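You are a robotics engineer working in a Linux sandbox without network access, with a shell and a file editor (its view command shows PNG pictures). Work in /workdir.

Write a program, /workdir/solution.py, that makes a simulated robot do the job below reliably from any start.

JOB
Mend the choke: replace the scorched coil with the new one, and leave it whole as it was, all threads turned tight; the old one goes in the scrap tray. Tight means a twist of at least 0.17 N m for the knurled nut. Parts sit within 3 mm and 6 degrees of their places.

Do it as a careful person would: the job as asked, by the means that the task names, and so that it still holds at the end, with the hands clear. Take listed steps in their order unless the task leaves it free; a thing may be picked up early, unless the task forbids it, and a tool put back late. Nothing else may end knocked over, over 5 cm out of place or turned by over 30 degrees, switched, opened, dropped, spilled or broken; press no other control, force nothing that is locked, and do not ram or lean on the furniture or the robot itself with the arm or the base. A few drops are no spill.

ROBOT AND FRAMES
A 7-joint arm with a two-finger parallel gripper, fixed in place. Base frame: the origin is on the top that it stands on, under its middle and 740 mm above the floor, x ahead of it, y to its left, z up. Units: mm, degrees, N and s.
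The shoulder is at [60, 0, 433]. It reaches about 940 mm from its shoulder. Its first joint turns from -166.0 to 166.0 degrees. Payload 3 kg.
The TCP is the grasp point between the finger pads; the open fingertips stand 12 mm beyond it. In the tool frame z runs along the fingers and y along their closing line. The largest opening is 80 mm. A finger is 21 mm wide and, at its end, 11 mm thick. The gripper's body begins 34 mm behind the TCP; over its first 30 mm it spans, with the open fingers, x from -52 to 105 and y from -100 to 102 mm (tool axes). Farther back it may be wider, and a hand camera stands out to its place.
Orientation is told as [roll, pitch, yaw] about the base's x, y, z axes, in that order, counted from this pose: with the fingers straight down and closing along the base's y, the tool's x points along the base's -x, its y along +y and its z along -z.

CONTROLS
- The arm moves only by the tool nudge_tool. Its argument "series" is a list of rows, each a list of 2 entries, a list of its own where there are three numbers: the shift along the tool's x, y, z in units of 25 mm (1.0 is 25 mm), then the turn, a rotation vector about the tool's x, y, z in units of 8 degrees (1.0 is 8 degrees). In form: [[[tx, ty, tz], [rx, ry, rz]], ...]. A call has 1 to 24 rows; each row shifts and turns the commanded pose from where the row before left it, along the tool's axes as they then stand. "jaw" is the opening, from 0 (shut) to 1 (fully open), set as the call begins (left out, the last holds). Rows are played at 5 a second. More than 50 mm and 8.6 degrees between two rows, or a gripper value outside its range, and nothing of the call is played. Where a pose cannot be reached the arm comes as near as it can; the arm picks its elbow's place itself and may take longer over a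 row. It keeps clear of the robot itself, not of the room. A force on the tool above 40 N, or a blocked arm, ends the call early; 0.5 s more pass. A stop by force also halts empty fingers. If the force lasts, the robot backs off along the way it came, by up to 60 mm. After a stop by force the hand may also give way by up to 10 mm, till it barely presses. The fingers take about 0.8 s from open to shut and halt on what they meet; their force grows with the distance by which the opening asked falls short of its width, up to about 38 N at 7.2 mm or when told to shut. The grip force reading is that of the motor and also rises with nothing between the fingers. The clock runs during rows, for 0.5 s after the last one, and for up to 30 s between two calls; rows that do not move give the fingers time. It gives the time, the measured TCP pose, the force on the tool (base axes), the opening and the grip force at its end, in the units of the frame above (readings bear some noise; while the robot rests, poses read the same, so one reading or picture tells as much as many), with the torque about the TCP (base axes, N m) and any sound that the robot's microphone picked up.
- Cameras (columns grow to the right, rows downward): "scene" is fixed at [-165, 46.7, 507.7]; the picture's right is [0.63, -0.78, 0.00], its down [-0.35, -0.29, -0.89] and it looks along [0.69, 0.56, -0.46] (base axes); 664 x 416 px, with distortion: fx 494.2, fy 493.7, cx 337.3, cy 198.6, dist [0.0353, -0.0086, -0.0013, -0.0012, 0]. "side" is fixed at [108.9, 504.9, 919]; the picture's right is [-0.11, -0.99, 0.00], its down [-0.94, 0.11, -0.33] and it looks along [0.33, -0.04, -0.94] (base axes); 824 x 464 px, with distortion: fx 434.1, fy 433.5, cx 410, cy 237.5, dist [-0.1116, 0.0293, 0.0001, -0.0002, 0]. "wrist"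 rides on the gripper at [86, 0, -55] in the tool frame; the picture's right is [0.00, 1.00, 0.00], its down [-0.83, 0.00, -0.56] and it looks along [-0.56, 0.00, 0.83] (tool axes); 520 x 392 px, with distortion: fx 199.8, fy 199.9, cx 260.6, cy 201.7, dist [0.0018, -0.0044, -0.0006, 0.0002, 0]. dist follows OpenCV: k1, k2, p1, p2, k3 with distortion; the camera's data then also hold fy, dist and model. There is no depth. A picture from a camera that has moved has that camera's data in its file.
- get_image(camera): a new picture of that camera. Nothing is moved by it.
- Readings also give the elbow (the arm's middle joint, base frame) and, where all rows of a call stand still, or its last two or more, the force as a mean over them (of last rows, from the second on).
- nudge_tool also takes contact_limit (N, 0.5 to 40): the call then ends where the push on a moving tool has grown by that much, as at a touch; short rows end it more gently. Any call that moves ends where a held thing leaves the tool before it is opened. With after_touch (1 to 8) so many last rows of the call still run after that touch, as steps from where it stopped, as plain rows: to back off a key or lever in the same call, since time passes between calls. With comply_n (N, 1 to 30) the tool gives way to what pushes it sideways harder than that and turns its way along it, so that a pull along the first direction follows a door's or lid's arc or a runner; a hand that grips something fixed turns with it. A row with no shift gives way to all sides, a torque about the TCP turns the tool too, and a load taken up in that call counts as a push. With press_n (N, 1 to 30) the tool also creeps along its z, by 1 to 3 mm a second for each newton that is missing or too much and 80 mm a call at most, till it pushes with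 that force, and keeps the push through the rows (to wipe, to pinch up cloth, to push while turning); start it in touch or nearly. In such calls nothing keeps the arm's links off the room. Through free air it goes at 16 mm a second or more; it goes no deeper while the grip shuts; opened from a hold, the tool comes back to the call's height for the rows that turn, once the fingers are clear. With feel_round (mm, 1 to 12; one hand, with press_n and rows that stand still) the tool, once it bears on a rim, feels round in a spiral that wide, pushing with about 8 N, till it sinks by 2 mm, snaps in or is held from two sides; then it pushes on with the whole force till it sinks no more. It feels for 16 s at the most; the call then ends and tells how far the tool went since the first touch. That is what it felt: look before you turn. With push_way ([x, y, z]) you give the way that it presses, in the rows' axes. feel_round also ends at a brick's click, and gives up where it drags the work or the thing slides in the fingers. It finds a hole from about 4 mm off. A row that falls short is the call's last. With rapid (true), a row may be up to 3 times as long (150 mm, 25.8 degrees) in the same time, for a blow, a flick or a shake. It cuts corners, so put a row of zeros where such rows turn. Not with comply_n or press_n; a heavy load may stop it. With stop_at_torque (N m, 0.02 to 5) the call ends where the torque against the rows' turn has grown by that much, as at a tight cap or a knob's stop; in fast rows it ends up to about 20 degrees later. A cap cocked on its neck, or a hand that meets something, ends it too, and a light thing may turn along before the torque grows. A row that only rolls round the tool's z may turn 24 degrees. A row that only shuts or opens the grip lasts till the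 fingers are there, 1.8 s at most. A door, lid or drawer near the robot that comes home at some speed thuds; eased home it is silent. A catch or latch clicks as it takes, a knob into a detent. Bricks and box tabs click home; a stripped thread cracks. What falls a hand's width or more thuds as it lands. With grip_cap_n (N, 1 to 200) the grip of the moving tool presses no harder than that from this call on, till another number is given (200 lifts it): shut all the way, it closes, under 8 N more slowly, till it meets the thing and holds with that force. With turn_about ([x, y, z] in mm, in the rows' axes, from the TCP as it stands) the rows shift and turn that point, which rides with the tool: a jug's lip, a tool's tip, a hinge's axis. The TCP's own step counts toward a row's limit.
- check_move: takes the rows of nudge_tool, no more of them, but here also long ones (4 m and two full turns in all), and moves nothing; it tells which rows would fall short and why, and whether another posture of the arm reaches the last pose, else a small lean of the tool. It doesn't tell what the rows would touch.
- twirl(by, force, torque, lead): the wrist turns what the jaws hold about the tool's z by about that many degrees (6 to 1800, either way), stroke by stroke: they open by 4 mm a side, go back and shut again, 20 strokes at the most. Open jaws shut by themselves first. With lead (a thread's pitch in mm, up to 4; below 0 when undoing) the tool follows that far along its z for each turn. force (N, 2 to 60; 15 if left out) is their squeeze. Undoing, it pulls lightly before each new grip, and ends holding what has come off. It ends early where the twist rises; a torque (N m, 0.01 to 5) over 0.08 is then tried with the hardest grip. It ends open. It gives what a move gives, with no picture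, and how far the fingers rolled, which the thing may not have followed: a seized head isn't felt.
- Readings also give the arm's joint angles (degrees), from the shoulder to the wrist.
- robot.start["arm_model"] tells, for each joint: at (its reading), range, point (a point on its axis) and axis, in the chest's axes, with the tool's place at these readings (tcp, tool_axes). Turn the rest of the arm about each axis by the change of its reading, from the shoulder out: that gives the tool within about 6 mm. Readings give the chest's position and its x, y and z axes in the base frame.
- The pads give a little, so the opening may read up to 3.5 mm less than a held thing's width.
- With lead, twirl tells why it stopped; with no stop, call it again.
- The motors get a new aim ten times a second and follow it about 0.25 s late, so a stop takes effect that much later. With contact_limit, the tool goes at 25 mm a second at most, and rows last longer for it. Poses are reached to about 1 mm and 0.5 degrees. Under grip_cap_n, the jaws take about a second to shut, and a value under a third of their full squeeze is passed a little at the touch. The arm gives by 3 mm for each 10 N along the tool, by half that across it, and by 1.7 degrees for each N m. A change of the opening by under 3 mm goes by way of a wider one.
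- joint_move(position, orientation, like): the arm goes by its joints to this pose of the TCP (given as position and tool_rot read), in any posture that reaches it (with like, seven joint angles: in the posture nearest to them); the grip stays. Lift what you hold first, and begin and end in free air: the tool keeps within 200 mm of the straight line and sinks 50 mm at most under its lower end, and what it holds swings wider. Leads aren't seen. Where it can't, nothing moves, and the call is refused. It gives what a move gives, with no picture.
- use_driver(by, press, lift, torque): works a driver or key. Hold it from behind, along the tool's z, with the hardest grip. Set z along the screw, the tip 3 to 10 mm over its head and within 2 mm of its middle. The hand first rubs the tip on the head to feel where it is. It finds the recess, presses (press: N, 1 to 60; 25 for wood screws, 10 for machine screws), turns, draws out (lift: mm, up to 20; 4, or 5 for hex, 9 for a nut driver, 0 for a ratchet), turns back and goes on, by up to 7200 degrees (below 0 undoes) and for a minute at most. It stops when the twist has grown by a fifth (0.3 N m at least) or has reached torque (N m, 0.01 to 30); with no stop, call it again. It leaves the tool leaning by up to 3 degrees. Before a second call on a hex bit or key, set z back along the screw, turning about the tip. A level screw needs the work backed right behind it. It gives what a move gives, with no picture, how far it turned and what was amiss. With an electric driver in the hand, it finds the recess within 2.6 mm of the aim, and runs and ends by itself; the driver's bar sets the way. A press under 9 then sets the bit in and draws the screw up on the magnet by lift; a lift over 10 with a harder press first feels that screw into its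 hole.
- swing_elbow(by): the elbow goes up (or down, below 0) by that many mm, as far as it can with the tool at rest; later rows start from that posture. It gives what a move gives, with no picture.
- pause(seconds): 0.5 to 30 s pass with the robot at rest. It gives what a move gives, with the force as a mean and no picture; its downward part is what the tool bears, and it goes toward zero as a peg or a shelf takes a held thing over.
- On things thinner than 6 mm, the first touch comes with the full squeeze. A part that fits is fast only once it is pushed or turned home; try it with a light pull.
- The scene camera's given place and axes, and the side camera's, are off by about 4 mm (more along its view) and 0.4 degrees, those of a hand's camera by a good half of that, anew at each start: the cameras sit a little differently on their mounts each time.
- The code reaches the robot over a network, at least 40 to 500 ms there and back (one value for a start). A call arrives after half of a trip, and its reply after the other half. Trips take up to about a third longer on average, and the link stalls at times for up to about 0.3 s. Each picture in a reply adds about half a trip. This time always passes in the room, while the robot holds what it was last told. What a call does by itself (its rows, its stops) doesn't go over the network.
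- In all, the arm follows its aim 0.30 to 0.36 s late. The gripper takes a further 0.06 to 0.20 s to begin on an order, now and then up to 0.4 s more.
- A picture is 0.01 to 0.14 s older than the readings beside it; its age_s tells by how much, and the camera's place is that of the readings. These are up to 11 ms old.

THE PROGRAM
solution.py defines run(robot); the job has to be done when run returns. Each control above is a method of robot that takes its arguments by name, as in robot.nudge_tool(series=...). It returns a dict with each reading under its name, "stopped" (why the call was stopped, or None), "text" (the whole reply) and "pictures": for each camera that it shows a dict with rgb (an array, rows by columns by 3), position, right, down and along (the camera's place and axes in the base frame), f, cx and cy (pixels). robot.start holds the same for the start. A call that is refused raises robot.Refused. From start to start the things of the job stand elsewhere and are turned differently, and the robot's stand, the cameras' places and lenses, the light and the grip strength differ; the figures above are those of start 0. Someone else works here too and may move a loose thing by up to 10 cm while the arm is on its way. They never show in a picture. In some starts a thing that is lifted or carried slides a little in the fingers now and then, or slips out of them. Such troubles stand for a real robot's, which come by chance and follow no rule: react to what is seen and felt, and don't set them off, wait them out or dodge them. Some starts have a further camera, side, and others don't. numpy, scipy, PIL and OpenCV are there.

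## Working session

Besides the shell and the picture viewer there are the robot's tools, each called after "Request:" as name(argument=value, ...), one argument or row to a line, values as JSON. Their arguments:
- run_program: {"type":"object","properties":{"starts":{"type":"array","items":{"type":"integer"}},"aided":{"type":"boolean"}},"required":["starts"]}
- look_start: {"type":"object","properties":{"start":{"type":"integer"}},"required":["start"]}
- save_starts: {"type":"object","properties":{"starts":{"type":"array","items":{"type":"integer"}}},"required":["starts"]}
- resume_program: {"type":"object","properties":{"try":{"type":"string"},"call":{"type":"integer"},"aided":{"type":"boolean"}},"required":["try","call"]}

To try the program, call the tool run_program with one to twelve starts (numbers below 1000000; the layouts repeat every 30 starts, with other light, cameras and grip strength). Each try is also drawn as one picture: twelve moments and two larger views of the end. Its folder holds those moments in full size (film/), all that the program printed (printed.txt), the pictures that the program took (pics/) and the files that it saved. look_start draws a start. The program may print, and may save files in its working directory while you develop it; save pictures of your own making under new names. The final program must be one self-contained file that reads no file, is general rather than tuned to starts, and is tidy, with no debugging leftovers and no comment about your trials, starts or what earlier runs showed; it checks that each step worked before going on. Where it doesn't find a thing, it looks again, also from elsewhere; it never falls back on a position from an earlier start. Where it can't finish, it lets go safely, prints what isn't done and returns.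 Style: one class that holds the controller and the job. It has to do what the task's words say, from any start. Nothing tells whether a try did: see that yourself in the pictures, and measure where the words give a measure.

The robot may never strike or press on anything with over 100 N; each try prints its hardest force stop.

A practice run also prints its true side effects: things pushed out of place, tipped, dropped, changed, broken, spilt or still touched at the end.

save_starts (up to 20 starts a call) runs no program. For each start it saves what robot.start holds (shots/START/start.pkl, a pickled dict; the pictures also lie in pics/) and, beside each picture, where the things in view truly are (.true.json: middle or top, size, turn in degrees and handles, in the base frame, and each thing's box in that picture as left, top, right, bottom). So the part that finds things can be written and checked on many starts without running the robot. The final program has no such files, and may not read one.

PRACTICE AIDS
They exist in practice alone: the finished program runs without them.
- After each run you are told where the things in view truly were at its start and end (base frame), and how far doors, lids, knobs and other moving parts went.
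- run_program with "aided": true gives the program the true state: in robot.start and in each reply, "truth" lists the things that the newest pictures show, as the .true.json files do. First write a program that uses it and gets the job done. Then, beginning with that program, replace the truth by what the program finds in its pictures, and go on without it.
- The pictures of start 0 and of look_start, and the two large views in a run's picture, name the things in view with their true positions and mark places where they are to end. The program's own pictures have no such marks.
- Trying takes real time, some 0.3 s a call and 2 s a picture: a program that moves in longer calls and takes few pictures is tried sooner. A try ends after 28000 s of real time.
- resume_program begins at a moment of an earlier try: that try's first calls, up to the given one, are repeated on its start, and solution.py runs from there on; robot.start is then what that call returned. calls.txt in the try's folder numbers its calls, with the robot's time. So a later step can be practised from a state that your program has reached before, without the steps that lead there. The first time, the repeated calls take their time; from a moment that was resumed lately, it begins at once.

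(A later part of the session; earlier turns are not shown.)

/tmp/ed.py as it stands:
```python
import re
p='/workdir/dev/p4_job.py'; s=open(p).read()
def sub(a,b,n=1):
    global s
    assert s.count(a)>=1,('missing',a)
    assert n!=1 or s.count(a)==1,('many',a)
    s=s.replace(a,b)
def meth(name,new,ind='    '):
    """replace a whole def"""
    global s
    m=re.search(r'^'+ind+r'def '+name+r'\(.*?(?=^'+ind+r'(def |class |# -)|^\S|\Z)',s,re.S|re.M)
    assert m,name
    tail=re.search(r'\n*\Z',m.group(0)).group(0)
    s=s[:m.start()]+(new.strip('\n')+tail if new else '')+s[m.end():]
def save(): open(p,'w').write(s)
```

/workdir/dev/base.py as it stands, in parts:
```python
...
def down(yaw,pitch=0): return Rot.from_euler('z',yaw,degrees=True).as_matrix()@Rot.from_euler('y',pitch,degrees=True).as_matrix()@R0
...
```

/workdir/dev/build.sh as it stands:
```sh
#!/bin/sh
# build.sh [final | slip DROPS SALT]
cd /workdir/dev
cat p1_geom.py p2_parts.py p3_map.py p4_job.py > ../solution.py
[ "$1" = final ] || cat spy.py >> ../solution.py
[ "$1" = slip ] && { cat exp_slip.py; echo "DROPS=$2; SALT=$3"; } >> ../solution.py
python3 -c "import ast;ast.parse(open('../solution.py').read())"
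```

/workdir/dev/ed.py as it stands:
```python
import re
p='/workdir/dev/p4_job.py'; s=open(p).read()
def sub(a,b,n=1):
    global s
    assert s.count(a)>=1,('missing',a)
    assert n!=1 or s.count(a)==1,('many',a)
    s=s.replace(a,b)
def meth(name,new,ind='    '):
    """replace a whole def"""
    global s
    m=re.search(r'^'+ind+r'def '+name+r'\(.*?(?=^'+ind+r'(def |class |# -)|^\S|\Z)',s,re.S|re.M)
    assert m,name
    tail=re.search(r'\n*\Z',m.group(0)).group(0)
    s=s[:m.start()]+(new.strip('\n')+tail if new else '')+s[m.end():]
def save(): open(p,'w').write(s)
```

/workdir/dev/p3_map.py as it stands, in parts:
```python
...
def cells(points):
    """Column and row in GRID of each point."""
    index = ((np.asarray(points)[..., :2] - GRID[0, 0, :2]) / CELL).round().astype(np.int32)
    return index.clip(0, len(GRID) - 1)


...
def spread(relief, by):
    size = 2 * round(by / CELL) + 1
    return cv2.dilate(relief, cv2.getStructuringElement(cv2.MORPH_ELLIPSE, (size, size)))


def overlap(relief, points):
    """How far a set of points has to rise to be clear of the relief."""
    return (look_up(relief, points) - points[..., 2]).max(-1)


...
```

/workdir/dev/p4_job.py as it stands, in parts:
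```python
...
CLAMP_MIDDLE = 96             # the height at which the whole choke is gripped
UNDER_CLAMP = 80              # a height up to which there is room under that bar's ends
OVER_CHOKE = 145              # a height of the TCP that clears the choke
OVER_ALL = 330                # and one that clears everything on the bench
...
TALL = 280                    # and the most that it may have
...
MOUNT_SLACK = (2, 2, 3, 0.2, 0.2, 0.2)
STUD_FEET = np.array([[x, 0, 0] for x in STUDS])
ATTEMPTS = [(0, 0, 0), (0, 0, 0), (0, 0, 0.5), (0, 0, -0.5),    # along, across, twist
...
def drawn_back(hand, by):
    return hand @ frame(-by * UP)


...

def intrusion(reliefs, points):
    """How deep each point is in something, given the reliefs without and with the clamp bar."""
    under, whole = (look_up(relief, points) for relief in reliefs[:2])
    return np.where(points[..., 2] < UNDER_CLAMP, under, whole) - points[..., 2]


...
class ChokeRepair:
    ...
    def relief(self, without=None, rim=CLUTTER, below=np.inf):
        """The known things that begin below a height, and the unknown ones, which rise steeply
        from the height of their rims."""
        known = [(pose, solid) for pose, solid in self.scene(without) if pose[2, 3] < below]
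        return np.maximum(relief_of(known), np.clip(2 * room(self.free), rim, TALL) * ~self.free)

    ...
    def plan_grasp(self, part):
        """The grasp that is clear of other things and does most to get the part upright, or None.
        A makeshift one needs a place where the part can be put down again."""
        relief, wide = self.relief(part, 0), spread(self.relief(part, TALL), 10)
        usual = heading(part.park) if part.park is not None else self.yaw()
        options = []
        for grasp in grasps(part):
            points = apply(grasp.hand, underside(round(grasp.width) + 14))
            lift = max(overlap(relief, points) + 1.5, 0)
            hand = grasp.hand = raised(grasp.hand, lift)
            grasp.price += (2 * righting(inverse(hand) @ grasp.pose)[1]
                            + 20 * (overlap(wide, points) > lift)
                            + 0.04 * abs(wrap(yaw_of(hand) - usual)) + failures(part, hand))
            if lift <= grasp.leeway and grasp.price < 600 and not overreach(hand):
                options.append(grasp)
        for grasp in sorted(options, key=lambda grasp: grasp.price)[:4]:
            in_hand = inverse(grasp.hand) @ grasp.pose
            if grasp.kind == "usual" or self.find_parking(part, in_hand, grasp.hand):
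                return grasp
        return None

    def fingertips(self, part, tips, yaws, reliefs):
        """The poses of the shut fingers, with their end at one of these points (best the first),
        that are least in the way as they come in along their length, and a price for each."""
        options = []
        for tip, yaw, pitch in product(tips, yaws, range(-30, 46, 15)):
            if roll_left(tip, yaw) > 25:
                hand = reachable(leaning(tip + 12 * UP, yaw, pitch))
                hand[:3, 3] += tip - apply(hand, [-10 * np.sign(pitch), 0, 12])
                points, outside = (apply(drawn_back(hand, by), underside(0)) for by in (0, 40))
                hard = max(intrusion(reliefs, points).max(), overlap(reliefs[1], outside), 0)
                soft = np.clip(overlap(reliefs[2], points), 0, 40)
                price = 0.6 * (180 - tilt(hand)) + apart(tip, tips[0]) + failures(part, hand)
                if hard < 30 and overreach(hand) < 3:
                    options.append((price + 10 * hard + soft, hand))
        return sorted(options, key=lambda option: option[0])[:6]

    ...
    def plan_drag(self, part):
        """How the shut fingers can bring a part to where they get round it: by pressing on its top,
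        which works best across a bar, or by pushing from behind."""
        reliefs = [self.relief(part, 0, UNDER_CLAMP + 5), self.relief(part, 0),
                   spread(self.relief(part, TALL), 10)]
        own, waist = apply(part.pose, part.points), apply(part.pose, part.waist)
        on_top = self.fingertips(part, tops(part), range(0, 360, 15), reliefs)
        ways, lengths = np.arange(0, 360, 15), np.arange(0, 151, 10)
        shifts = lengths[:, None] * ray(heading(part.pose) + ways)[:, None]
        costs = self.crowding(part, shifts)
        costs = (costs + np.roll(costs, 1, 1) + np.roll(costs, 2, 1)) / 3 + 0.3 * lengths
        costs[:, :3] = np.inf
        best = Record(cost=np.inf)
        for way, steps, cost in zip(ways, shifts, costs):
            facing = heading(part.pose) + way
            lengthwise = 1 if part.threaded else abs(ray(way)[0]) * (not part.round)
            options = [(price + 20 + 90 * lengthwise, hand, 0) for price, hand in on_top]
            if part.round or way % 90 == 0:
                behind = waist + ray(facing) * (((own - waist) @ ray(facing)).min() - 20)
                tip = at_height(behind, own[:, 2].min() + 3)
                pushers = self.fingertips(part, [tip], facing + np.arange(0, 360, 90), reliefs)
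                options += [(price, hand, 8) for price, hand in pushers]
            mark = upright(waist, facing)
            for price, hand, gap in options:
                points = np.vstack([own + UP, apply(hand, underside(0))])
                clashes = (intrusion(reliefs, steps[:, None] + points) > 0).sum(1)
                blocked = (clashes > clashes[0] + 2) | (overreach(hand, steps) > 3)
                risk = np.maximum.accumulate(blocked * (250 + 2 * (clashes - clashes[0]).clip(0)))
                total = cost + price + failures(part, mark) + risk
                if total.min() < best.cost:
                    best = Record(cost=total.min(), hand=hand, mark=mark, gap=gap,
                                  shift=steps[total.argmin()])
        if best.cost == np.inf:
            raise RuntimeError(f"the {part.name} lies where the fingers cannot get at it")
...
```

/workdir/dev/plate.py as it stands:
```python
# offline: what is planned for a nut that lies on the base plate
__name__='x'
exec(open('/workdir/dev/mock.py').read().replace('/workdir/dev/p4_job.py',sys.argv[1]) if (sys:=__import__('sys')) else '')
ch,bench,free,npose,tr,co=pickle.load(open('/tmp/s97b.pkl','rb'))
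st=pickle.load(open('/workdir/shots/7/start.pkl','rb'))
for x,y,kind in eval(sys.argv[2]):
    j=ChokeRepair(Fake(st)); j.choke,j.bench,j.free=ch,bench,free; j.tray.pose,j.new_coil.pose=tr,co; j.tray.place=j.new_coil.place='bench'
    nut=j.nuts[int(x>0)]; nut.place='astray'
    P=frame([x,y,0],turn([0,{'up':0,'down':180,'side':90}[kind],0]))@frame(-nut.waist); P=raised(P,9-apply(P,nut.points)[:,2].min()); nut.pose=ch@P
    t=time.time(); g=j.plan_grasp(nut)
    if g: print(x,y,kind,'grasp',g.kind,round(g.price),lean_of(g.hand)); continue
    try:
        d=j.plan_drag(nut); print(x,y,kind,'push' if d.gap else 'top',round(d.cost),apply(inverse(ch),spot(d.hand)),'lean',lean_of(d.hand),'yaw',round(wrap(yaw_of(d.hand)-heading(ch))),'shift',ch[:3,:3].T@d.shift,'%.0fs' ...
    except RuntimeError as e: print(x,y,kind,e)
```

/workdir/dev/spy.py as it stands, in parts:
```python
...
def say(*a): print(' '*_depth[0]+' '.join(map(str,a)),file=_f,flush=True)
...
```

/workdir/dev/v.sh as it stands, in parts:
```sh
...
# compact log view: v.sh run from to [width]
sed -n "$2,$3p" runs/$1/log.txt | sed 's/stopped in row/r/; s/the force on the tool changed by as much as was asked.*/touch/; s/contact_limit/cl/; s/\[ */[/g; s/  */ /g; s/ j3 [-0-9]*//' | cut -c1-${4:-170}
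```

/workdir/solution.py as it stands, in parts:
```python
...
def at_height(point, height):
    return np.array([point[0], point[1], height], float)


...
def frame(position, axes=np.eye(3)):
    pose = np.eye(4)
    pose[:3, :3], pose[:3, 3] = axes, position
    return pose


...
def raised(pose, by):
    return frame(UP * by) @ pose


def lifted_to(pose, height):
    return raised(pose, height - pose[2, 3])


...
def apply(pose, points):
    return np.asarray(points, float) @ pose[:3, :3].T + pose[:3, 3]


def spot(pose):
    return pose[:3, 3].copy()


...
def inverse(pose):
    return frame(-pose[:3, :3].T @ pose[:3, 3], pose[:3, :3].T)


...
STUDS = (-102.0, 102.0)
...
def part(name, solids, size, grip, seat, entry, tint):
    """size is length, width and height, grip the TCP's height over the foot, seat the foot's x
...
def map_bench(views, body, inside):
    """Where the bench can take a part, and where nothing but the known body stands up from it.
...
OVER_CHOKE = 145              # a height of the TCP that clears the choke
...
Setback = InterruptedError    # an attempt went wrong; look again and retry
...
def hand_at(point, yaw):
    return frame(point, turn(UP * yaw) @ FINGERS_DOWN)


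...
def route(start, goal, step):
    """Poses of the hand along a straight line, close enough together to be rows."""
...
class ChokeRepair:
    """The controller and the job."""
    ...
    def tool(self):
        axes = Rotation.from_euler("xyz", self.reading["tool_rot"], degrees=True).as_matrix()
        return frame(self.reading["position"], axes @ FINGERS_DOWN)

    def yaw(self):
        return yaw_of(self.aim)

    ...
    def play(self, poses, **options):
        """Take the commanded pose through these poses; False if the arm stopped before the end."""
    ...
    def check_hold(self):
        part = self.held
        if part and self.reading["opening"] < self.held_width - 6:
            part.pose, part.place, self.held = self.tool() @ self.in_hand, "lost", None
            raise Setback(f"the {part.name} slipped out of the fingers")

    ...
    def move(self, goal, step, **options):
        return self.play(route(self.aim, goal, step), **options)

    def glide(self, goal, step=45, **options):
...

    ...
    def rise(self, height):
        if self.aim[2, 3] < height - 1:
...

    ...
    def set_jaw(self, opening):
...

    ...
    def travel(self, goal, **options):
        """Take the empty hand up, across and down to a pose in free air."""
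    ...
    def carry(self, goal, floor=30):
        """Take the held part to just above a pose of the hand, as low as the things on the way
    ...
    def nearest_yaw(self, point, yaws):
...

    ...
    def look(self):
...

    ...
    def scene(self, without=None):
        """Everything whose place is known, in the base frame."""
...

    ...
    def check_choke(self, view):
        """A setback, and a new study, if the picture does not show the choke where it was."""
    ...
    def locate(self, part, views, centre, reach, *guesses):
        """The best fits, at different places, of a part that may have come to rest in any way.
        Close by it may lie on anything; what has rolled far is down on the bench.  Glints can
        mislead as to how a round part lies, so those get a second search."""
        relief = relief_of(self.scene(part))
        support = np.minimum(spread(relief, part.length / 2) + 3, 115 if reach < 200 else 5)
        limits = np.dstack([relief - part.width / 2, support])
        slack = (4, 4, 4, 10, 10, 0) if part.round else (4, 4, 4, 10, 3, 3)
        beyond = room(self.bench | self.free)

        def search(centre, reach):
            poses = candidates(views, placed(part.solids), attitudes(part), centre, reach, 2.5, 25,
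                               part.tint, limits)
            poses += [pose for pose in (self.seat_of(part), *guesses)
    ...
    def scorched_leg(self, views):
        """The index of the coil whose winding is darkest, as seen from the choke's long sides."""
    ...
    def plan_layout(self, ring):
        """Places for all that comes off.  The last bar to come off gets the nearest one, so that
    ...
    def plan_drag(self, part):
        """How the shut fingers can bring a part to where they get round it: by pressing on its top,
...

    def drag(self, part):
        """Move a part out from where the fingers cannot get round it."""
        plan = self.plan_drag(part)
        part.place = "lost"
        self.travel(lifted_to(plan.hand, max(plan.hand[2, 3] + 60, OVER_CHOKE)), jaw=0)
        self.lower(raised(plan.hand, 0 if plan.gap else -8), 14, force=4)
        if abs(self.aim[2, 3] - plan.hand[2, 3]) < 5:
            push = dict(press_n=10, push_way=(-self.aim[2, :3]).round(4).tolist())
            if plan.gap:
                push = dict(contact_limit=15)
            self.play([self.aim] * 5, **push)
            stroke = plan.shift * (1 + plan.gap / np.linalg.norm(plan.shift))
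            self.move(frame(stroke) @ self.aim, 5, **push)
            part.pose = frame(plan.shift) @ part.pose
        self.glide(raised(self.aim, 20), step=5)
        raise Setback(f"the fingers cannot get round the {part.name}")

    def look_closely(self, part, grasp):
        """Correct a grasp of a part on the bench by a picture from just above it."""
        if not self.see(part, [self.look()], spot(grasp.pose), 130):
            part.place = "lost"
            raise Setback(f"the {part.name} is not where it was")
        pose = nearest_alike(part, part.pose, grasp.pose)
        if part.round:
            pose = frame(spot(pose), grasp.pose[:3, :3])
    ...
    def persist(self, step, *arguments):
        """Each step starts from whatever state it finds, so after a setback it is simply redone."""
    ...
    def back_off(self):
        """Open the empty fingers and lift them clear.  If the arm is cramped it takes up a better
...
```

```bash
cd /workdir && cat > /tmp/e2.py <<'E'
exec(open('/workdir/dev/ed.py').read())
sub('''UNDER_CLAMP = 80              # a height up to which there is room under that bar's ends
''','')
sub('''STUD_FEET = ''','''LAYERS = np.arange(12, 121, 12)
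STUD_FEET = ''')
meth('intrusion','''
def intrusion(layers, points):
    """How deep each point is in something, given the reliefs of what begins below each of the
    LAYERS; there is room under what overhangs."""
    index = cells(points)
    layer = np.searchsorted(LAYERS[:-1], points[..., 2] + 6)
    return layers[layer, index[..., 1], index[..., 0]] - points[..., 2]
''',ind='')
sub('def fingertips(self, part, tips, yaws, reliefs):','def fingertips(self, part, tips, yaws, layers, wide):')
sub('max(intrusion(reliefs, points).max(), overlap(reliefs[1], outside), 0)','max(intrusion(layers, points).max(), overlap(layers[-1], outside), 0)')
sub('overlap(reliefs[2], points)','overlap(wide, points)')
sub('''        reliefs = [self.relief(part, 0, UNDER_CLAMP + 5), self.relief(part, 0),
                   spread(self.relief(part, TALL), 10)]
''','''        layers = np.array([self.relief(part, 0, below) for below in LAYERS])
        wide = spread(self.relief(part, TALL), 10)
''')
sub('range(0, 360, 15), reliefs)','range(0, 360, 15), layers, wide)')
sub('''                pushers = self.fingertips(part, [tip], facing + np.arange(0, 360, 90), reliefs)
''','''                pushers = self.fingertips(part, [tip], facing + np.arange(0, 360, 90), layers, wide)
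''')
sub('intrusion(reliefs, steps','intrusion(layers, steps')
save()
E
python3 /tmp/e2.py
C="[(-95,26,'down'),(-95,26,'up'),(-89,15,'down'),(-89,15,'up'),(-80,30,'down'),(-30,28,'down'),(-30,26,'up')]"
D="[(-30,28,'side'),(-30,-28,'down'),(30,-28,'up'),(0,33,'down'),(0,-33,'down'),(90,-16,'side'),(114,10,'up')]"
python3 dev/plate.py /workdir/dev/p4_job.py "$C" > /tmp/a.txt 2>&1 & python3 dev/plate.py /workdir/dev/p4_job.py "$D" > /tmp/b.txt 2>&1; wait; cat /tmp/a.txt; echo; cat /tmp/b.txt; cat dev/exp_elbow.py dev/exp_drop.py
```

```text
-95 26 down top 185 [-94.8  28.6  44.4] lean [ -0. -30.  -0.] yaw -85 shift [25.9 96.6  0. ] 9s
-95 26 up top 148 [-93.   32.2  44.4] lean [ -0. -30.  -0.] yaw -85 shift [  0. 100.   0.] 9s
-89 15 down top 462 [-87.1  18.5  44.6] lean [ 0. 45. -0.] yaw 50 shift [ -0. 110.   0.] 9s
-89 15 up top 390 [-84.5  21.6  44.2] lean [-6.9 28.1 -0. ] yaw 112 shift [ 31.1 115.9   0. ] 9s
-80 30 down top 318 [-79.7  36.6  44.6] lean [-0. 45.  0.] yaw 80 shift [  0. 100.   0.] 8s
-30 28 down top 191 [-29.7  34.6  44.6] lean [-0. 45.  0.] yaw 80 shift [  0. 100.   0.] 8s
-30 26 up top 155 [-28.   36.3  44.6] lean [-0. 45.  0.] yaw 80 shift [  0. 100.   0.] 8s

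-30 28 side top 284 [-34.2  31.2  48.5] lean [-0. 45.  0.] yaw 80 shift [  0. 100.   0.] 7s
-30 -28 down top 216 [-30.3 -34.6  44.6] lean [-0. 45.  0.] yaw -100 shift [ -0. -40.   0.] 9s
30 -28 up top 225 [ 24.7 -36.9  44.6] lean [-0. 45.  0.] yaw -100 shift [-42.4 -42.4   0. ] 9s
0 33 down top 318 [ 0.3 39.6 44.6] lean [ 0. 45. -0.] yaw 80 shift [  0. 100.   0.] 8s
0 -33 down top 358 [ -0.2 -39.4  44.6] lean [-1.  43.8 -0. ] yaw -85 shift [-52. -30.   0.] 9s
90 -16 side top 454 [ 87.2 -15.7  48.3] lean [  0. -30.   0.] yaw 50 shift [  -0. -100.    0.] 6s
114 10 up top 155 [122.1  12.2  44.4] lean [ 9.4 38.8 -0. ] yaw 16 shift [ -0. 110.   0.] 8s

def run(robot):
    global _f
    _f=open('log.txt','w')
    st=dict(robot.start); st['pictures']=robot.get_image(camera='wrist')['pictures']
    sp=Spy(robot); sp.start=st
    j=_job[0]=ChokeRepair(sp)
    A=lambda t:say(t,j.reading['clock'],j.reading['joint angles'],j.reading['elbow'],j.reading['position'],j.reading['tool_rot'],j.cramps)
    A('start'); T=j.aim.copy()
    j.held=j.nuts[0]; j.held_width=j.reading['opening']; j.in_hand=np.eye(4)
    j.glide(lifted_to(T,58),20); A('down')
    j.back_off(); A('backed')
    j.move(lifted_to(T,58),20); A('down again')
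    j.back_off(); A('backed')
    j.cramps=2; j.reading=dict(j.reading,text='out of reach'); j.back_off(); A('untwisted')
    _f.close(); print('ok')

# ---- data collection: drop every part somewhere on its way, look round, go on
def _steps(self):
    rng=np.random.default_rng(int(abs(self.reading['position'][0])*10))
    yield 'survey'
    self.persist(self.survey)
    leg = self.scorched_leg(self.persist(self.study_choke))
    self.bench, self.free = map_bench(self.views, self.scene(), spot(self.choke))
    old_coil, ring = self.coils[leg], self.rings[leg]
    old_coil.name, self.new_coil.seat = "scorched coil", old_coil.seat
    self.persist(self.bring_in_reach)
    for part in (*self.bars, ring, *self.nuts):
        self.plan_parking(part, inverse(part.grip), spot(self.seat_of(part)), self.seat_yaws(part))
    for part in (*self.nuts,*self.bars,ring,old_coil,self.new_coil):
        yield part.name
        try:
            self.take_up(part)
            if part is self.new_coil: goal=standing(part,self.in_hand,spot(self.seat_of(part)),self.seat_yaws(part)[0])
            elif part is old_coil: goal=standing(part,self.in_hand,spot(self.tray.pose),self.yaw())
            else: goal=standing(part,self.in_hand,spot(part.park),heading(part.park))
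            keep=self.sweep; got=[]; self.sweep=lambda poses,**k: got.extend(poses); self.carry(goal); del self.sweep
            d=np.array([apart(spot(p),spot(self.seat_of(part))) for p in got]); want=rng.choice([rng.uniform(10,60),rng.uniform(30,120),rng.uniform(60,200)])
            k=int(np.abs(d-want).argmin()); self.sweep(got[:k+1])
            amount=rng.uniform(-25,25,3)*[1,1,0] if part.round else rng.uniform(-6,6,3)
            self.glide(raised(nudged(self.aim,np.r_[rng.uniform(-10,10,2),0,amount]),14))
            self.release('lost')
        except Setback:
            if part.place!='lost': self.back_off(); part.place='gone'; self.held=None; continue
        self.back_off()
        last=spot(part.pose)
        clear = GRID[(room(~self.free) > 100) & (radius(GRID) > 330) & (radius(GRID) < 770)]
        point = clear[np.linalg.norm(clear - at_height(last, 0), axis=1).argmin()]
        n=len(_log); self.look_round(at_height(point, 165), bearing(point) + 5)
        for e in _log[n:]: e['lost']=[i for i,p in enumerate(self.parts) if p is part][0]
        part.place='gone'
        T=[t for e in _log[n:] for t in e['truth'] if t['name']==part.name and 'centre' in t]
        if part is ring: T=[t for t in T if min(np.linalg.norm(t['centre']-apply(self.choke,[x,0,61.5])) for x in (-60,60))>5]
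        say('DROP',part.name,'from',apply(inverse(self.choke),last),'to',sorted({(tuple(apply(inverse(self.choke),t['centre']).round().tolist()),t['tilt']) for t in T})[:3])
ChokeRepair.steps=_steps
```

```bash
cd /workdir && cat > /tmp/e3.py <<'E'
exec(open('/workdir/dev/ed.py').read())
meth('drag','''
    def drag(self, part):
        """Move a part out from where the fingers cannot get round it.  It may not follow all the
        way, and the choke may be pushed along."""
        plan = self.plan_drag(part)
        part.place = "lost"
        brink = raised(plan.hand, 8)
        outside = drawn_back(brink, 40)
        self.travel(lifted_to(outside, max(outside[2, 3] + 30, OVER_CHOKE)), jaw=0)
        if self.play(route(self.aim, outside, 5) + route(outside, brink, 3), contact_limit=4):
            self.move(raised(plan.hand, 0 if plan.gap else -8), 2, contact_limit=4)
        if np.linalg.norm(spot(self.aim) - spot(plan.hand)) < 6:
            push = dict(press_n=10, push_way=(-self.aim[2, :3]).round(4).tolist())
            if plan.gap:
                push = dict(contact_limit=15)
            self.play([self.aim] * 5, **push)
            stroke = plan.shift * (1 + plan.gap / np.linalg.norm(plan.shift))
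            self.move(frame(stroke) @ self.aim, 5, **push)
            part.pose = frame(plan.shift / 2) @ part.pose
        self.glide(raised(drawn_back(self.aim, 40), 10), step=5)
        self.rise(OVER_CHOKE + 20)
        self.check_choke(self.look())
        raise Setback(f"the fingers cannot get round the {part.name}")
''')
sub('115 if reach < 200 else 5)','115 if reach < 200 else 11)')
sub('what has rolled far is down on the bench.  Glints can\n        mislead as to how a round part lies, so those get a second search.','what has rolled far is low down.  Glints can mislead as to\n        how a round part lies, so those get a second search.')
save()
E
python3 /tmp/e3.py; cat > dev/exp_nut.py <<'E'

# ---- practice only: let a nut fall near the choke again and again, and recover it
def _steps(self):
    rng=np.random.default_rng(int(abs(self.reading['position'][0])*10)+SALT)
    yield 'survey'
    self.persist(self.survey)
    leg = self.scorched_leg(self.persist(self.study_choke))
    self.bench, self.free = map_bench(self.views, self.scene(), spot(self.choke))
    self.persist(self.bring_in_reach)
    self.plan_layout(self.rings[leg])
    which=int(rng.integers(2)); nut=self.nuts[which]
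    self.persist(self.fetch,nut)
    for k in range(DROPS):
        yield f'drop {k}'
        side=rng.choice([-1,1]); end=STUDS[which if rng.random()<.6 else 1-which]
        p=apply(self.choke,[end-np.sign(end)*rng.choice([rng.uniform(-5,25),rng.uniform(0,100)]),side*rng.uniform(19,30),0])
        try:
            self.carry(hand_at(at_height(p,120),self.nearest_yaw(p,self.yaw()+np.array([0,90,180]))))
            say('INDUCED',nut.name,apply(inverse(self.choke),spot(self.tool()@self.in_hand)))
            self.play([self.aim]*2,jaw=(self.held_width+5)/80); self.set_jaw(0); self.check_hold()
        except Setback: self.back_off()
        t=self.reading['clock']; nut.tried.clear(); nut.doubts=0
        self.persist(self.fetch,nut)
        say('RECOVERED',k,round(self.reading['clock']-t))
ChokeRepair.steps=_steps
E
dev/build.sh; { cat dev/exp_nut.py; echo "DROPS=4; SALT=1"; } >> solution.py; python3 -c "import ast;ast.parse(open('solution.py').read())"
```

```text
(no output)
```

Request:
run_program(
  starts=[7,11,14,20],
  aided=true,
)

```text
start 7: the program ran to its end; ended at 928 s after 408 calls; force stops 0; side effects: none; picture: runs/053_start7/film.png
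truly, at the start (base frame, mm): choke core middle [669.0, -39.0, 57.0], turned -140.0 degrees; red choke coil middle [714.0, 0.0, 39.0], turned -140.0 degrees; spacer ring middle [714.0, 0.0, 62.0], turned -140.0 degrees; new coil middle [379.0, 51.0, 17.0], turned -1.0 degrees; spacer ring middle [669.0, -39.0, 62.0], turned -140.0 degrees; blue choke coil middle [623.0, -78.0, 39.0], turned -140.0 degrees; spacer ring middle [623.0, -78.0, 62.0], turned -140.0 degrees; iron yoke middle [669.0, -39.0, 74.0], turned -140.0 degrees; insulating bar middle [669.0, -39.0, 86.0], turned -140.0 degrees; clamp bar middle [669.0, -39.0, 96.0], turned -140.0 degrees; knurled nut middle [746.0, 27.0, 111.0], turned -140.0 degrees; knurled nut middle [591.0, -105.0, 111.0], turned -140.0 degrees; scorched coil middle [669.0, -39.0, 39.0], turned -140.0 degrees; scrap tray top [204.0, -131.0, 4.0], turned -164.0 degrees; leaflet middle [583.0, -306.0, 133.0], turned 178.0 degrees; scrap tray middle [204.0, -131.0, 15.0], turned -164.0 degrees
truly, at the end (base frame, mm): choke core middle [669.0, -39.0, 57.0], turned -140.0 degrees; red choke coil middle [714.0, 0.0, 39.0], turned -140.0 degrees; spacer ring middle [714.0, 0.0, 62.0], turned -140.0 degrees; new coil middle [379.0, 51.0, 17.0], turned -1.0 degrees; spacer ring middle [669.0, -39.0, 62.0], turned -140.0 degrees; blue choke coil middle [623.0, -78.0, 39.0], turned -140.0 degrees; spacer ring middle [623.0, -78.0, 62.0], turned -140.0 degrees; iron yoke middle [669.0, -39.0, 74.0], turned -140.0 degrees; insulating bar middle [669.0, -39.0, 86.0], turned -140.0 degrees; clamp bar middle [669.0, -39.0, 96.0], turned -140.0 degrees; knurled nut middle [746.0, 27.0, 111.0], turned -140.0 degrees; knurled nut middle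 [481.0, 130.0, 10.0], turned -143.0 degrees; scorched coil middle [669.0, -39.0, 39.0], turned -140.0 degrees; scrap tray top [204.0, -131.0, 4.0], turned -164.0 degrees
The choke is mended and the scorched coil is in the tray.

start 11: the program ran to its end; ended at 1829 s after 808 calls; force stops 1, the hardest at 40 N; side effects: none; picture: runs/053_start11/film.png
truly, at the start (base frame, mm): choke core middle [597.0, 405.0, 57.0], turned -169.0 degrees; red choke coil middle [656.0, 417.0, 39.0], turned -169.0 degrees; spacer ring middle [656.0, 417.0, 62.0], turned -169.0 degrees; new coil middle [373.0, 417.0, 17.0], turned -22.0 degrees; spacer ring middle [597.0, 405.0, 62.0], turned -169.0 degrees; blue choke coil middle [538.0, 393.0, 39.0], turned -169.0 degrees; spacer ring middle [538.0, 393.0, 62.0], turned -169.0 degrees; iron yoke middle [597.0, 405.0, 74.0], turned -169.0 degrees; insulating bar middle [597.0, 405.0, 86.0], turned -169.0 degrees; clamp bar middle [597.0, 405.0, 96.0], turned -169.0 degrees; knurled nut middle [697.0, 425.0, 111.0], turned -169.0 degrees; knurled nut middle [497.0, 385.0, 111.0], turned -169.0 degrees; scorched coil middle [597.0, 405.0, 39.0], turned -169.0 degrees; scrap tray top [424.0, 197.0, 4.0], turned -158.0 degrees
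truly, at the end (base frame, mm): choke core middle [597.0, 405.0, 57.0], turned -169.0 degrees; red choke coil middle [656.0, 417.0, 39.0], turned -169.0 degrees; spacer ring middle [656.0, 417.0, 62.0], turned -169.0 degrees; new coil middle [373.0, 417.0, 17.0], turned -22.0 degrees; spacer ring middle [597.0, 405.0, 62.0], turned -169.0 degrees; blue choke coil middle [538.0, 393.0, 39.0], turned -169.0 degrees; spacer ring middle [538.0, 393.0, 62.0], turned -169.0 degrees; iron yoke middle [597.0, 405.0, 74.0], turned -169.0 degrees; insulating bar middle [597.0, 405.0, 86.0], turned -169.0 degrees; clamp bar middle [597.0, 405.0, 96.0], turned -169.0 degrees; knurled nut middle [532.0, -3.0, 11.0], turned -76.0 degrees; knurled nut middle [497.0, 385.0, 111.0], turned -169.0 degrees; scorched coil middle [597.0, 405.0, 39.0], turned -169.0 degrees; scrap tray top [412.0, 279.0, 4.0], turned -151.0 degrees; parts bin middle [525.0, -109.0, 45.0], turned -135.0 degrees; cable tie packet middle [539.0, -123.0, 30.0], turned -139.0 degrees
Not done: drop 1, and all that follows it: the fingers cannot get round the knurled nut.

start 14: the program ran to its end; ended at 2027 s after 869 calls; force stops 0; side effects: none; picture: runs/053_start14/film.png
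truly, at the start (base frame, mm): choke core middle [555.0, 515.0, 57.0], turned -139.0 degrees; red choke coil middle [601.0, 554.0, 39.0], turned -139.0 degrees; spacer ring middle [601.0, 554.0, 62.0], turned -139.0 degrees; new coil middle [392.0, 404.0, 17.0], turned -103.0 degrees; spacer ring middle [555.0, 515.0, 62.0], turned -139.0 degrees; blue choke coil middle [510.0, 476.0, 39.0], turned -139.0 degrees; spacer ring middle [510.0, 476.0, 62.0], turned -139.0 degrees; iron yoke middle [555.0, 515.0, 74.0], turned -139.0 degrees; insulating bar middle [555.0, 515.0, 86.0], turned -139.0 degrees; clamp bar middle [555.0, 515.0, 96.0], turned -139.0 degrees; knurled nut middle [633.0, 581.0, 111.0], turned -139.0 degrees; knurled nut middle [478.0, 448.0, 111.0], turned -139.0 degrees; scorched coil middle [555.0, 515.0, 39.0], turned -139.0 degrees; scrap tray top [340.0, 289.0, 4.0], turned -131.0 degrees; scrap tray middle [340.0, 289.0, 15.0], turned -131.0 degrees
truly, at the end (base frame, mm): choke core middle [560.0, 436.0, 57.0], turned -139.0 degrees; red choke coil middle [605.0, 475.0, 39.0], turned -139.0 degrees; spacer ring middle [605.0, 475.0, 62.0], turned -139.0 degrees; new coil middle [392.0, 404.0, 17.0], turned -103.0 degrees; spacer ring middle [560.0, 436.0, 62.0], turned -139.0 degrees; blue choke coil middle [515.0, 397.0, 39.0], turned -139.0 degrees; spacer ring middle [515.0, 397.0, 62.0], turned -139.0 degrees; iron yoke middle [560.0, 436.0, 74.0], turned -139.0 degrees; insulating bar middle [560.0, 436.0, 86.0], turned -139.0 degrees; clamp bar middle [560.0, 436.0, 96.0], turned -139.0 degrees; knurled nut middle [613.0, 361.0, 10.0], turned 148.0 degrees; knurled nut middle [483.0, 369.0, 111.0], turned -139.0 degrees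; scorched coil middle [560.0, 436.0, 39.0], turned -139.0 degrees; scrap tray top [345.0, 285.0, 4.0], turned -131.0 degrees; leaflet middle [763.0, 372.0, 133.0], turned -130.0 degrees; scrap tray middle [345.0, 285.0, 15.0], turned -131.0 degrees
Not done: drop 1, and all that follows it: the fingers cannot get round the knurled nut.

start 20: the program ran to its end; ended at 1145 s after 599 calls; force stops 0; side effects: none; picture: runs/053_start20/film.png
truly, at the start (base frame, mm): choke core middle [593.0, 497.0, 57.0], turned -111.0 degrees; red choke coil middle [615.0, 553.0, 39.0], turned -111.0 degrees; spacer ring middle [615.0, 553.0, 62.0], turned -111.0 degrees; new coil middle [317.0, 393.0, 17.0], turned 84.0 degrees; spacer ring middle [593.0, 497.0, 62.0], turned -111.0 degrees; blue choke coil middle [571.0, 441.0, 39.0], turned -111.0 degrees; spacer ring middle [571.0, 441.0, 62.0], turned -111.0 degrees; iron yoke middle [593.0, 497.0, 74.0], turned -111.0 degrees; insulating bar middle [593.0, 497.0, 86.0], turned -111.0 degrees; clamp bar middle [593.0, 497.0, 96.0], turned -111.0 degrees; knurled nut middle [630.0, 592.0, 111.0], turned -111.0 degrees; knurled nut middle [556.0, 402.0, 111.0], turned -111.0 degrees; scorched coil middle [593.0, 497.0, 39.0], turned -111.0 degrees; scrap tray top [433.0, 288.0, 4.0], turned -171.0 degrees; scrap tray middle [433.0, 288.0, 15.0], turned -171.0 degrees
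truly, at the end (base frame, mm): choke core middle [599.0, 409.0, 57.0], turned -111.0 degrees; red choke coil middle [620.0, 464.0, 39.0], turned -111.0 degrees; spacer ring middle [620.0, 464.0, 62.0], turned -111.0 degrees; new coil middle [319.0, 389.0, 17.0], turned 88.0 degrees; spacer ring middle [599.0, 409.0, 62.0], turned -111.0 degrees; blue choke coil middle [577.0, 353.0, 39.0], turned -111.0 degrees; spacer ring middle [577.0, 353.0, 62.0], turned -111.0 degrees; iron yoke middle [599.0, 409.0, 74.0], turned -111.0 degrees; insulating bar middle [599.0, 409.0, 86.0], turned -111.0 degrees; clamp bar middle [599.0, 409.0, 96.0], turned -111.0 degrees; knurled nut middle [635.0, 504.0, 111.0], turned -111.0 degrees; knurled nut middle [303.0, 444.0, 11.0], turned -90.0 degrees; scorched coil middle [599.0, 409.0, 39.0], turned -111.0 degrees; scrap tray top [433.0, 288.0, 4.0], turned -171.0 degrees; scrap tray middle [433.0, 288.0, 15.0], turned -171.0 degrees
Not done: drop 1, and all that follows it: the arm was stopped on its way.
```

```bash
cd /workdir; for s in 7 11 14 20; do echo "=== $s $(tail -1 runs/053_start$s/log.txt)"; grep -A1 -E "INDUCED|RECOVERED|> hunt|> plan_drag|> plan_grasp|!!" runs/053_start$s/log.txt >/dev/null; grep -E "INDUCED|RECOVERED|!!|^ *= (astray|bench|seat)|'(square|rough|usual)'| (push|top)$" runs/053_start$s/log.txt | sed 's/InterruptedError //; s/  */ /g; s/array//g' | cut -c1-150 | head -48; done
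```

```text
=== 7 cpu 298.472497482
INDUCED knurled nut [-80.7 18.8 124.2]
 = astray [-71.3 91.4 20.3] 178 ERR [ 0.4 -0.4 0.3] yaw 12.0 tilt 180
 = (([555.5, -15.5, 17.1]), 120, ([-0.3, 46.5, 0. ]), 'square', 263, 24, 103)
 !! the knurled nut needs a new grip
 = astray [ 0. 239.6 5.8] 57 ERR [ 0.1 0.3 -0.7] yaw -73.6 tilt 55
 = (([522.5, 135.9, 16.7]), -45, ([ 0. , 26.6, -0. ]), 'square', 48, 24, 0)
 !! the knurled nut needs a new grip
 = bench [ 2.8 218.3 0. ] 0 ERR [ 0. -0.3 0. ] yaw 15.0 tilt 0
 = (([530. , 129.7, 15.5]), 0, ([0., 0., 0.]), 'usual', 2, 24, 0)
RECOVERED 0 173
INDUCED knurled nut [-100.1 29.8 119.7]
 = astray [-101. 30.5 8.2] 2 ERR [-0.7 0.2 0.2] yaw 10.2 tilt 0
 = [574.3 -80.3 43.7] [-6.6 36.3 -0. ] [-58.1 68.7 0. ] top
 !! the fingers cannot get round the knurled nut
 = astray [-102.9 64.6 20.2] 179 ERR [-0.6 -0.1 0.2] yaw -57.0 tilt 180
 = (([548.4, -56.1, 17.3]), -60, ([ 0.7, -30.5, -0. ]), 'square', 280, 24, 105)
 !! the knurled nut needs a new grip
 = astray [ 4.5 241.3 12. ] 89 ERR [-0. 0.1 -0.9] yaw -89.7 tilt 90
 = (([504.6, 141.1, 15.6]), 31, ([ 0. , -14.5, 0. ]), 'square', 104, 24, 30)
 !! the knurled nut needs a new grip
 = astray [-16.3 239.5 11.9] 88 ERR [-0.7 -0.5 -0.8] yaw 89.6 tilt 90
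 = (([488.5, 129.3, 15.5]), 198, ([ 0. , 13.3, 0. ]), 'square', 137, 24, 43)
 !! the knurled nut needs a new grip
 = astray [ 48.9 200.5 11.9] 89 ERR [-0.1 0.5 -0.9] yaw 2.8 tilt 90
 = (([569.9, 157.9, 24.3]), 113, ([16.5, 42.8, -0. ]), 'square', 80, 24, 13)
 !! the knurled nut needs a new grip
 = bench [-68.4 283.9 0. ] 0 ERR [ 0.3 -0.2 0. ] yaw -82.0 tilt 0
 = (([433.3, 133.8, 15.5]), 185, ([0., 0., 0.]), 'usual', 0, 24, 0)
RECOVERED 1 314
 = astray [-72.2 271.8 12.1] 90 ERR [ 0.4 0.4 -0.9] yaw 89.3 tilt 90
 = (([441.2, 108.5, 22.9]), 102, ([ 0. , -29.8, 0. ]), 'square', 82, 24, 15)
 !! the knurled nut needs a new grip
 = bench [-39.2 246.6 0. ] 0 ERR [-0.2 0.2 0. ] yaw -13.0 tilt 0
 = (([479.8, 124.2, 15.5]), 90, ([0., 0., 0.]), 'usual', 0, 24, 0)
RECOVERED 2 111
INDUCED knurled nut [ 62.1 29.6 130.6]
 = astray [71.1 95.3 20.1] 179 ERR [-0.4 0.7 0.1] yaw 46.1 tilt 180
 = (([661.6, 79.6, 17.1]), 80, ([ 0.2, 45.7, 0. ]), 'square', 260, 24, 103)
 !! the knurled nut needs a new grip
 = astray [ -6.2 233.5 12.2] 90 ERR [-0.1 -0.2 0.2] yaw -0.2 tilt 90
 = (([523.9, 126.2, 17. ]), -41, ([-0. , 45.4, -0. ]), 'square', 80, 24, 13)
 !! the knurled nut needs a new grip
 = bench [ -9.9 208.7 0. ] 0 ERR [0.6 0.1 0. ] yaw 73.0 tilt 0
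 = (([526.6, 114.1, 15.5]), -40, ([0., 0., 0.]), 'usual', 0, 24, 0)
RECOVERED 3 174
=== 11 cpu 562.481732234
INDUCED knurled nut [-76.7 -21. 133.8]
 = astray [-105.5 -150.6 20.2] 179 ERR [ 0. -0.3 0.2] yaw 19.0 tilt 180
 = (([523.1, 236.7, 17.3]), 210, ([ -0.8, -29.9, -0. ]), 'square', 280, 24, 105)
 !! the knurled nut needs a new grip
 = astray [-209.4 153.2 12.2] 90 ERR [ 0.1 0.4 -0.9] yaw -89.7 tilt 90
 = (([368.1, 501.9, 15.7]), 119, ([ 0. , -15.2, 0. ]), 'square', 105, 24, 30)
 !! the knurled nut needs a new grip
 = astray [-203.1 135.9 11.9] 89 ERR [-0.5 0.3 -0.9] yaw 89.6 tilt 90
 = (([378.8, 487. , 24.1]), 120, ([-15.6, -28.2, -0. ]), 'square', 140, 24, 15)
 !! the knurled nut needs a new grip
 = bench [-243.6 116.2 0. ] 0 ERR [ 0. -0.8 -0. ] yaw -50.0 tilt 0
 = (([335. , 471.2, 15.5]), 120, ([ 0., 0., -0.]), 'usual', 0, 24, 0)
RECOVERED 0 242
INDUCED knurled nut [-80.2 -24.2 131.4]
 = astray [-167.3 -361.3 11.2] 84 ERR [ 1.4 -1.4 0.2] yaw -87.1 tilt 90
 = [511.9 11.3 38.7] [-0. 15. 0.] [-79. 76.6 0. ] top
 !! the fingers cannot get round the knurled nut
 = astray [-168. -359.5 12.5] 91 ERR [ 0.2 -0.6 0.3] yaw 88.0 tilt 90
 = [513.4 20.9 39.2] [-4. 41.6 -0. ] [ 8.4 119.7 0. ] top
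 !! the choke was not where it had been
 = astray [-168.6 -360.1 12.2] 90 ERR [ 0.6 -0.9 0.1] yaw -88.8 tilt 90
 = [513.4 20.6 39. ] [-4. 41.6 -0. ] [ 1.5 110. 0. ] top
 !! the choke was not where it had been
 = astray [-167.9 -361.1 11.3] 84 ERR [ 1.3 -1.4 0.2] yaw -87.2 tilt 90
 = [511.8 11.3 38.6] [-0. 15. 0.] [-78.9 76.7 0. ] top
 !! the choke was not where it had been
 = astray [-163.4 -373.2 21.3] 125 ERR [ 0.9 -2.4 3.6] yaw -6.9 tilt 90
 = [516.4 16.3 42.1] [ -0. -30. -0.] [-77.8 62.9 0. ] top
 !! the choke was not where it had been
 = astray [-169.1 -359.2 12.6] 91 ERR [-0. -0.1 0.3] yaw 90.0 tilt 90
 = [513.1 21.3 39.2] [-4. 41.6 -0. ] [ 3.9 109.9 0. ] top
 !! the choke was not where it had been
 = astray [-168. -359.3 12. ] 89 ERR [ 0.8 -0.1 0.1] yaw -90.0 tilt 90
 = [507.6 17.1 37.6] [-0. 15. 0.] [-75.1 80.4 0. ] top
 !! the fingers cannot get round the knurled nut
 = astray [-168.4 -359.9 12.1] 90 ERR [ 0.5 -0.7 0.1] yaw -89.6 tilt 90
 = [514.9 17.9 38.8] [ 0. -30. 0.] [ 3.1 110. 0. ] top
 !! the choke was not where it had been
 = astray [-168.5 -359. 12.7] 92 ERR [0.2 0. 0.4] yaw -89.8 tilt 90
 = [507.4 17.1 37.9] [ 0. 15. -0.] [-75.3 80.2 0. ] top
 !! the choke was not where it had been
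 = astray [-168.3 -359.8 12. ] 89 ERR [ 0.2 -0.3 0.1] yaw -89.3 tilt 90
 = [512.9 21.3 39. ] [-4. 41.6 -0. ] [ 2.5 110. 0. ] top
 !! the choke was not where it had been
 = astray [-167.8 -359.9 12.6] 91 ERR [ 0.6 -0.5 0.3] yaw -89.7 tilt 90
 = [507.7 16.6 37.8] [ 0. 15. -0.] [-75.5 80. 0. ] top
 !! the choke was not where it had been
 = astray [-167.7 -360.1 12.1] 90 ERR [ 0.6 -0.7 0.1] yaw 89.9 tilt 90
=== 14 cpu 809.6619228
INDUCED knurled nut [ 67.8 20.2 125. ]
 = astray [ 64.8 167.8 20.3] 179 ERR [-0. -0.1 0.3] yaw -51.1 tilt 180
 = (([499. , 604.8, 17.8]), 206, ([-1.6, 45.1, -0. ]), 'square', 261, 24, 103)
 !! the knurled nut needs a new grip
 = astray [-285.9 147.4 11.9] 89 ERR [ 0.5 -0. -0.9] yaw 1.3 tilt 90
 = (([261.5, 358.7, 22.8]), 174, ([-15.1, -13.7, -0. ]), 'square', 113, 24, 30)
 !! the knurled nut slipped out of the fingers
 = astray [-279. 108.8 20.1] 179 ERR [ 0. -0. 0.1] yaw -63.0 tilt 180
 = (([278.1, 334.9, 17.2]), 135, ([-0.4, 45.5, 0. ]), 'square', 280, 24, 103)
 !! the knurled nut needs a new grip
 = astray [-295.3 156.9 11.8] 88 ERR [ 0.2 -0.1 -0.9] yaw 0.1 tilt 90
 = (([248.2, 361. , 18.3]), 2, ([ 0. , 28.3, -0. ]), 'square', 105, 24, 28)
 !! the knurled nut needs a new grip
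 = astray [-293.4 149. 12.4] 91 ERR [-0.2 -0.4 -0.7] yaw 0.4 tilt 90
 = (([254.8, 355.4, 14. ]), 88, ([-1.1, 0. , -0. ]), 'square', 164, 20, 60)
 !! the knurled nut needs a new grip
 = astray [-328.9 157.8 12. ] 90 ERR [-0.6 -0.7 0.1] yaw -89.5 tilt 90
 = (([207.1, 325.3, 13.6]), 86, ([0. , 0.5, 0. ]), 'square', 134, 24, 45)
 !! the knurled nut needs a new grip
 = astray [-327.9 160.9 12. ] 90 ERR [ 0.4 -0.3 -0.9] yaw -89.6 tilt 90
 = (([216. , 331.6, 15.6]), 130, ([ 0. , -14.6, 0. ]), 'square', 104, 24, 30)
 !! the knurled nut needs a new grip
 = astray [-325.9 156.6 12. ] 89 ERR [-0.2 -0.2 -0.9] yaw 89.5 tilt 90
 = (([220.4, 329.8, 13.9]), 40, ([0.8, 0. , 0. ]), 'square', 164, 20, 60)
 !! the knurled nut needs a new grip
 = astray [-369.3 109.9 11.8] 88 ERR [-0.5 -0.2 0.2] yaw -89.0 tilt 90
 = (([208.2, 262.8, 13.9]), 86, ([-0. , 2.1, -0. ]), 'square', 154, 24, 45)
 !! the fingers came down on something at the knurled nut
 = astray [-369. 109.9 12. ] 90 ERR [-0.5 -0.1 0.1] yaw 0.4 tilt 90
 = (([208.2, 262.9, 13.7]), 175, ([-0.3, -0. , -0. ]), 'square', 183, 20, 60)
 !! the fingers came down on something at the knurled nut
 = astray [-369.1 110.2 12.1] 90 ERR [-0.7 -0. 0.1] yaw 0.3 tilt 90
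 = (([208. , 263. , 13.5]), -5, ([ 0., 0., -0.]), 'square', 187, 20, 60)
 !! the knurled nut needs a new grip
 = astray [-323.6 160.2 12.2] 90 ERR [-0. -0.4 0.1] yaw -89.8 tilt 90
 = (([209.7, 330.6, 13.5]), 266, ([ 0. , 0.1, -0. ]), 'square', 160, 24, 58)
 !! the knurled nut needs a new grip
 = astray [-371.6 149.6 5.9] 57 ERR [-0.1 0.3 -0.7] yaw 73.3 tilt 55
 = (([170.9, 299.7, 21.5]), 37, ([ 12.7, -11.3, 0. ]), 'square', 72, 24, 0)
 !! the knurled nut needs a new grip
 = bench [-329.6 107.5 0. ] 0 ERR [-0.2 -0.1 0. ] yaw 0.9 tilt 0
 = (([240.8, 300.9, 15.5]), 170, ([0., 0., 0.]), 'usual', 1, 24, 0)
RECOVERED 0 712
INDUCED knurled nut [-16.6 -20.6 111.7]
 = astray [ -8.8 -90.7 20.4] 178 ERR [0.1 0.4 0.4] yaw 32.0 tilt 180
 = [617.1 358.5 35.9] [-0. 30. -0.] [-106. -106.1 0. ] top
 !! the fingers cannot get round the knurled nut
 = astray [ -8.7 -90.9 20.4] 178 ERR [-0. 0.3 0.4] yaw 32.0 tilt 180
=== 20 cpu 191.264353107
INDUCED knurled nut [-72. -26.2 111.8]
 = astray [-95.5 -40.9 27.4] 178 ERR [-0. 0.2 -0.6] yaw -45.0 tilt 180
 = [600.7 306.2 42.8] [ 0. 30. 0.] [-50. -86.6 0. ] top
 !! the fingers cannot get round the knurled nut
 = astray [-149.6 -33.4 12.4] 91 ERR [ 0. 0.1 -0.8] yaw 89.8 tilt 90
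 = [575.8 269.1 38.9] [-0. 30. 0.] [ -57.4 -127.7 0. ] top
 !! the fingers cannot get round the knurled nut
 = astray [-155. -31.1 6.1] 59 ERR [-0.2 0.6 0.3] yaw 37.0 tilt 56
 = [575.3 266.4 41.7] [ -0. -30. -0.] [ -56.3 -106. 0. ] top
 !! the choke was not where it had been
 = astray [-285.1 -13.9 5.6] 54 ERR [-0.2 -0.2 0.5] yaw -16.1 tilt 56
 = (([515.1, 147.8, 16.5]), 67, ([-0. , 24.2, 0. ]), 'square', 74, 24, 0)
 !! the knurled nut needs a new grip
 = bench [-200.6 306. 0. ] 0 ERR [ 0.5 -0.4 0. ] yaw 68.0 tilt 0
 = (([241.5, 329.6, 15.5]), -15, ([0., 0., 0.]), 'usual', 0, 24, 0)
RECOVERED 0 316
INDUCED knurled nut [-83.5 21.9 119.9]
 = astray [-77. 80.3 20.1] 179 ERR [-0.7 -0.6 0.1] yaw 23.9 tilt 180
 = (([496.3, 365.4, 19.8]), 202, ([-6. , 28.9, -0. ]), 'rough', 457, 25, 110)
 !! the arm was stopped on its way
 !! the arm finds no way to the bench
 !! the arm was stopped on its way
 !! the arm finds no way to the bench
 !! the arm was stopped on its way
 !! the arm finds no way to the bench
 !! the arm was stopped on its way
 !! the arm finds no way to the bench
 !! the arm was stopped on its way
 !! the arm finds no way to the bench
 !! the arm was stopped on its way
 !! the arm finds no way to the bench
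 !! the arm was stopped on its way
 !! the arm finds no way to the bench
 !! the arm was stopped on its way
 !! the arm finds no way to the bench
 !! the arm was stopped on its way
 !! the arm finds no way to the bench
 !! the arm was stopped on its way
 !! the arm finds no way to the bench
 !! the arm was stopped on its way
 !! the arm finds no way to the bench
 !! the arm was stopped on its way
 !! the arm finds no way to the bench
 !! the arm was stopped on its way
 !! the arm finds no way to the bench
 !! the arm was stopped on its way
 !! the arm finds no way to the bench
 !! the arm was stopped on its way
```

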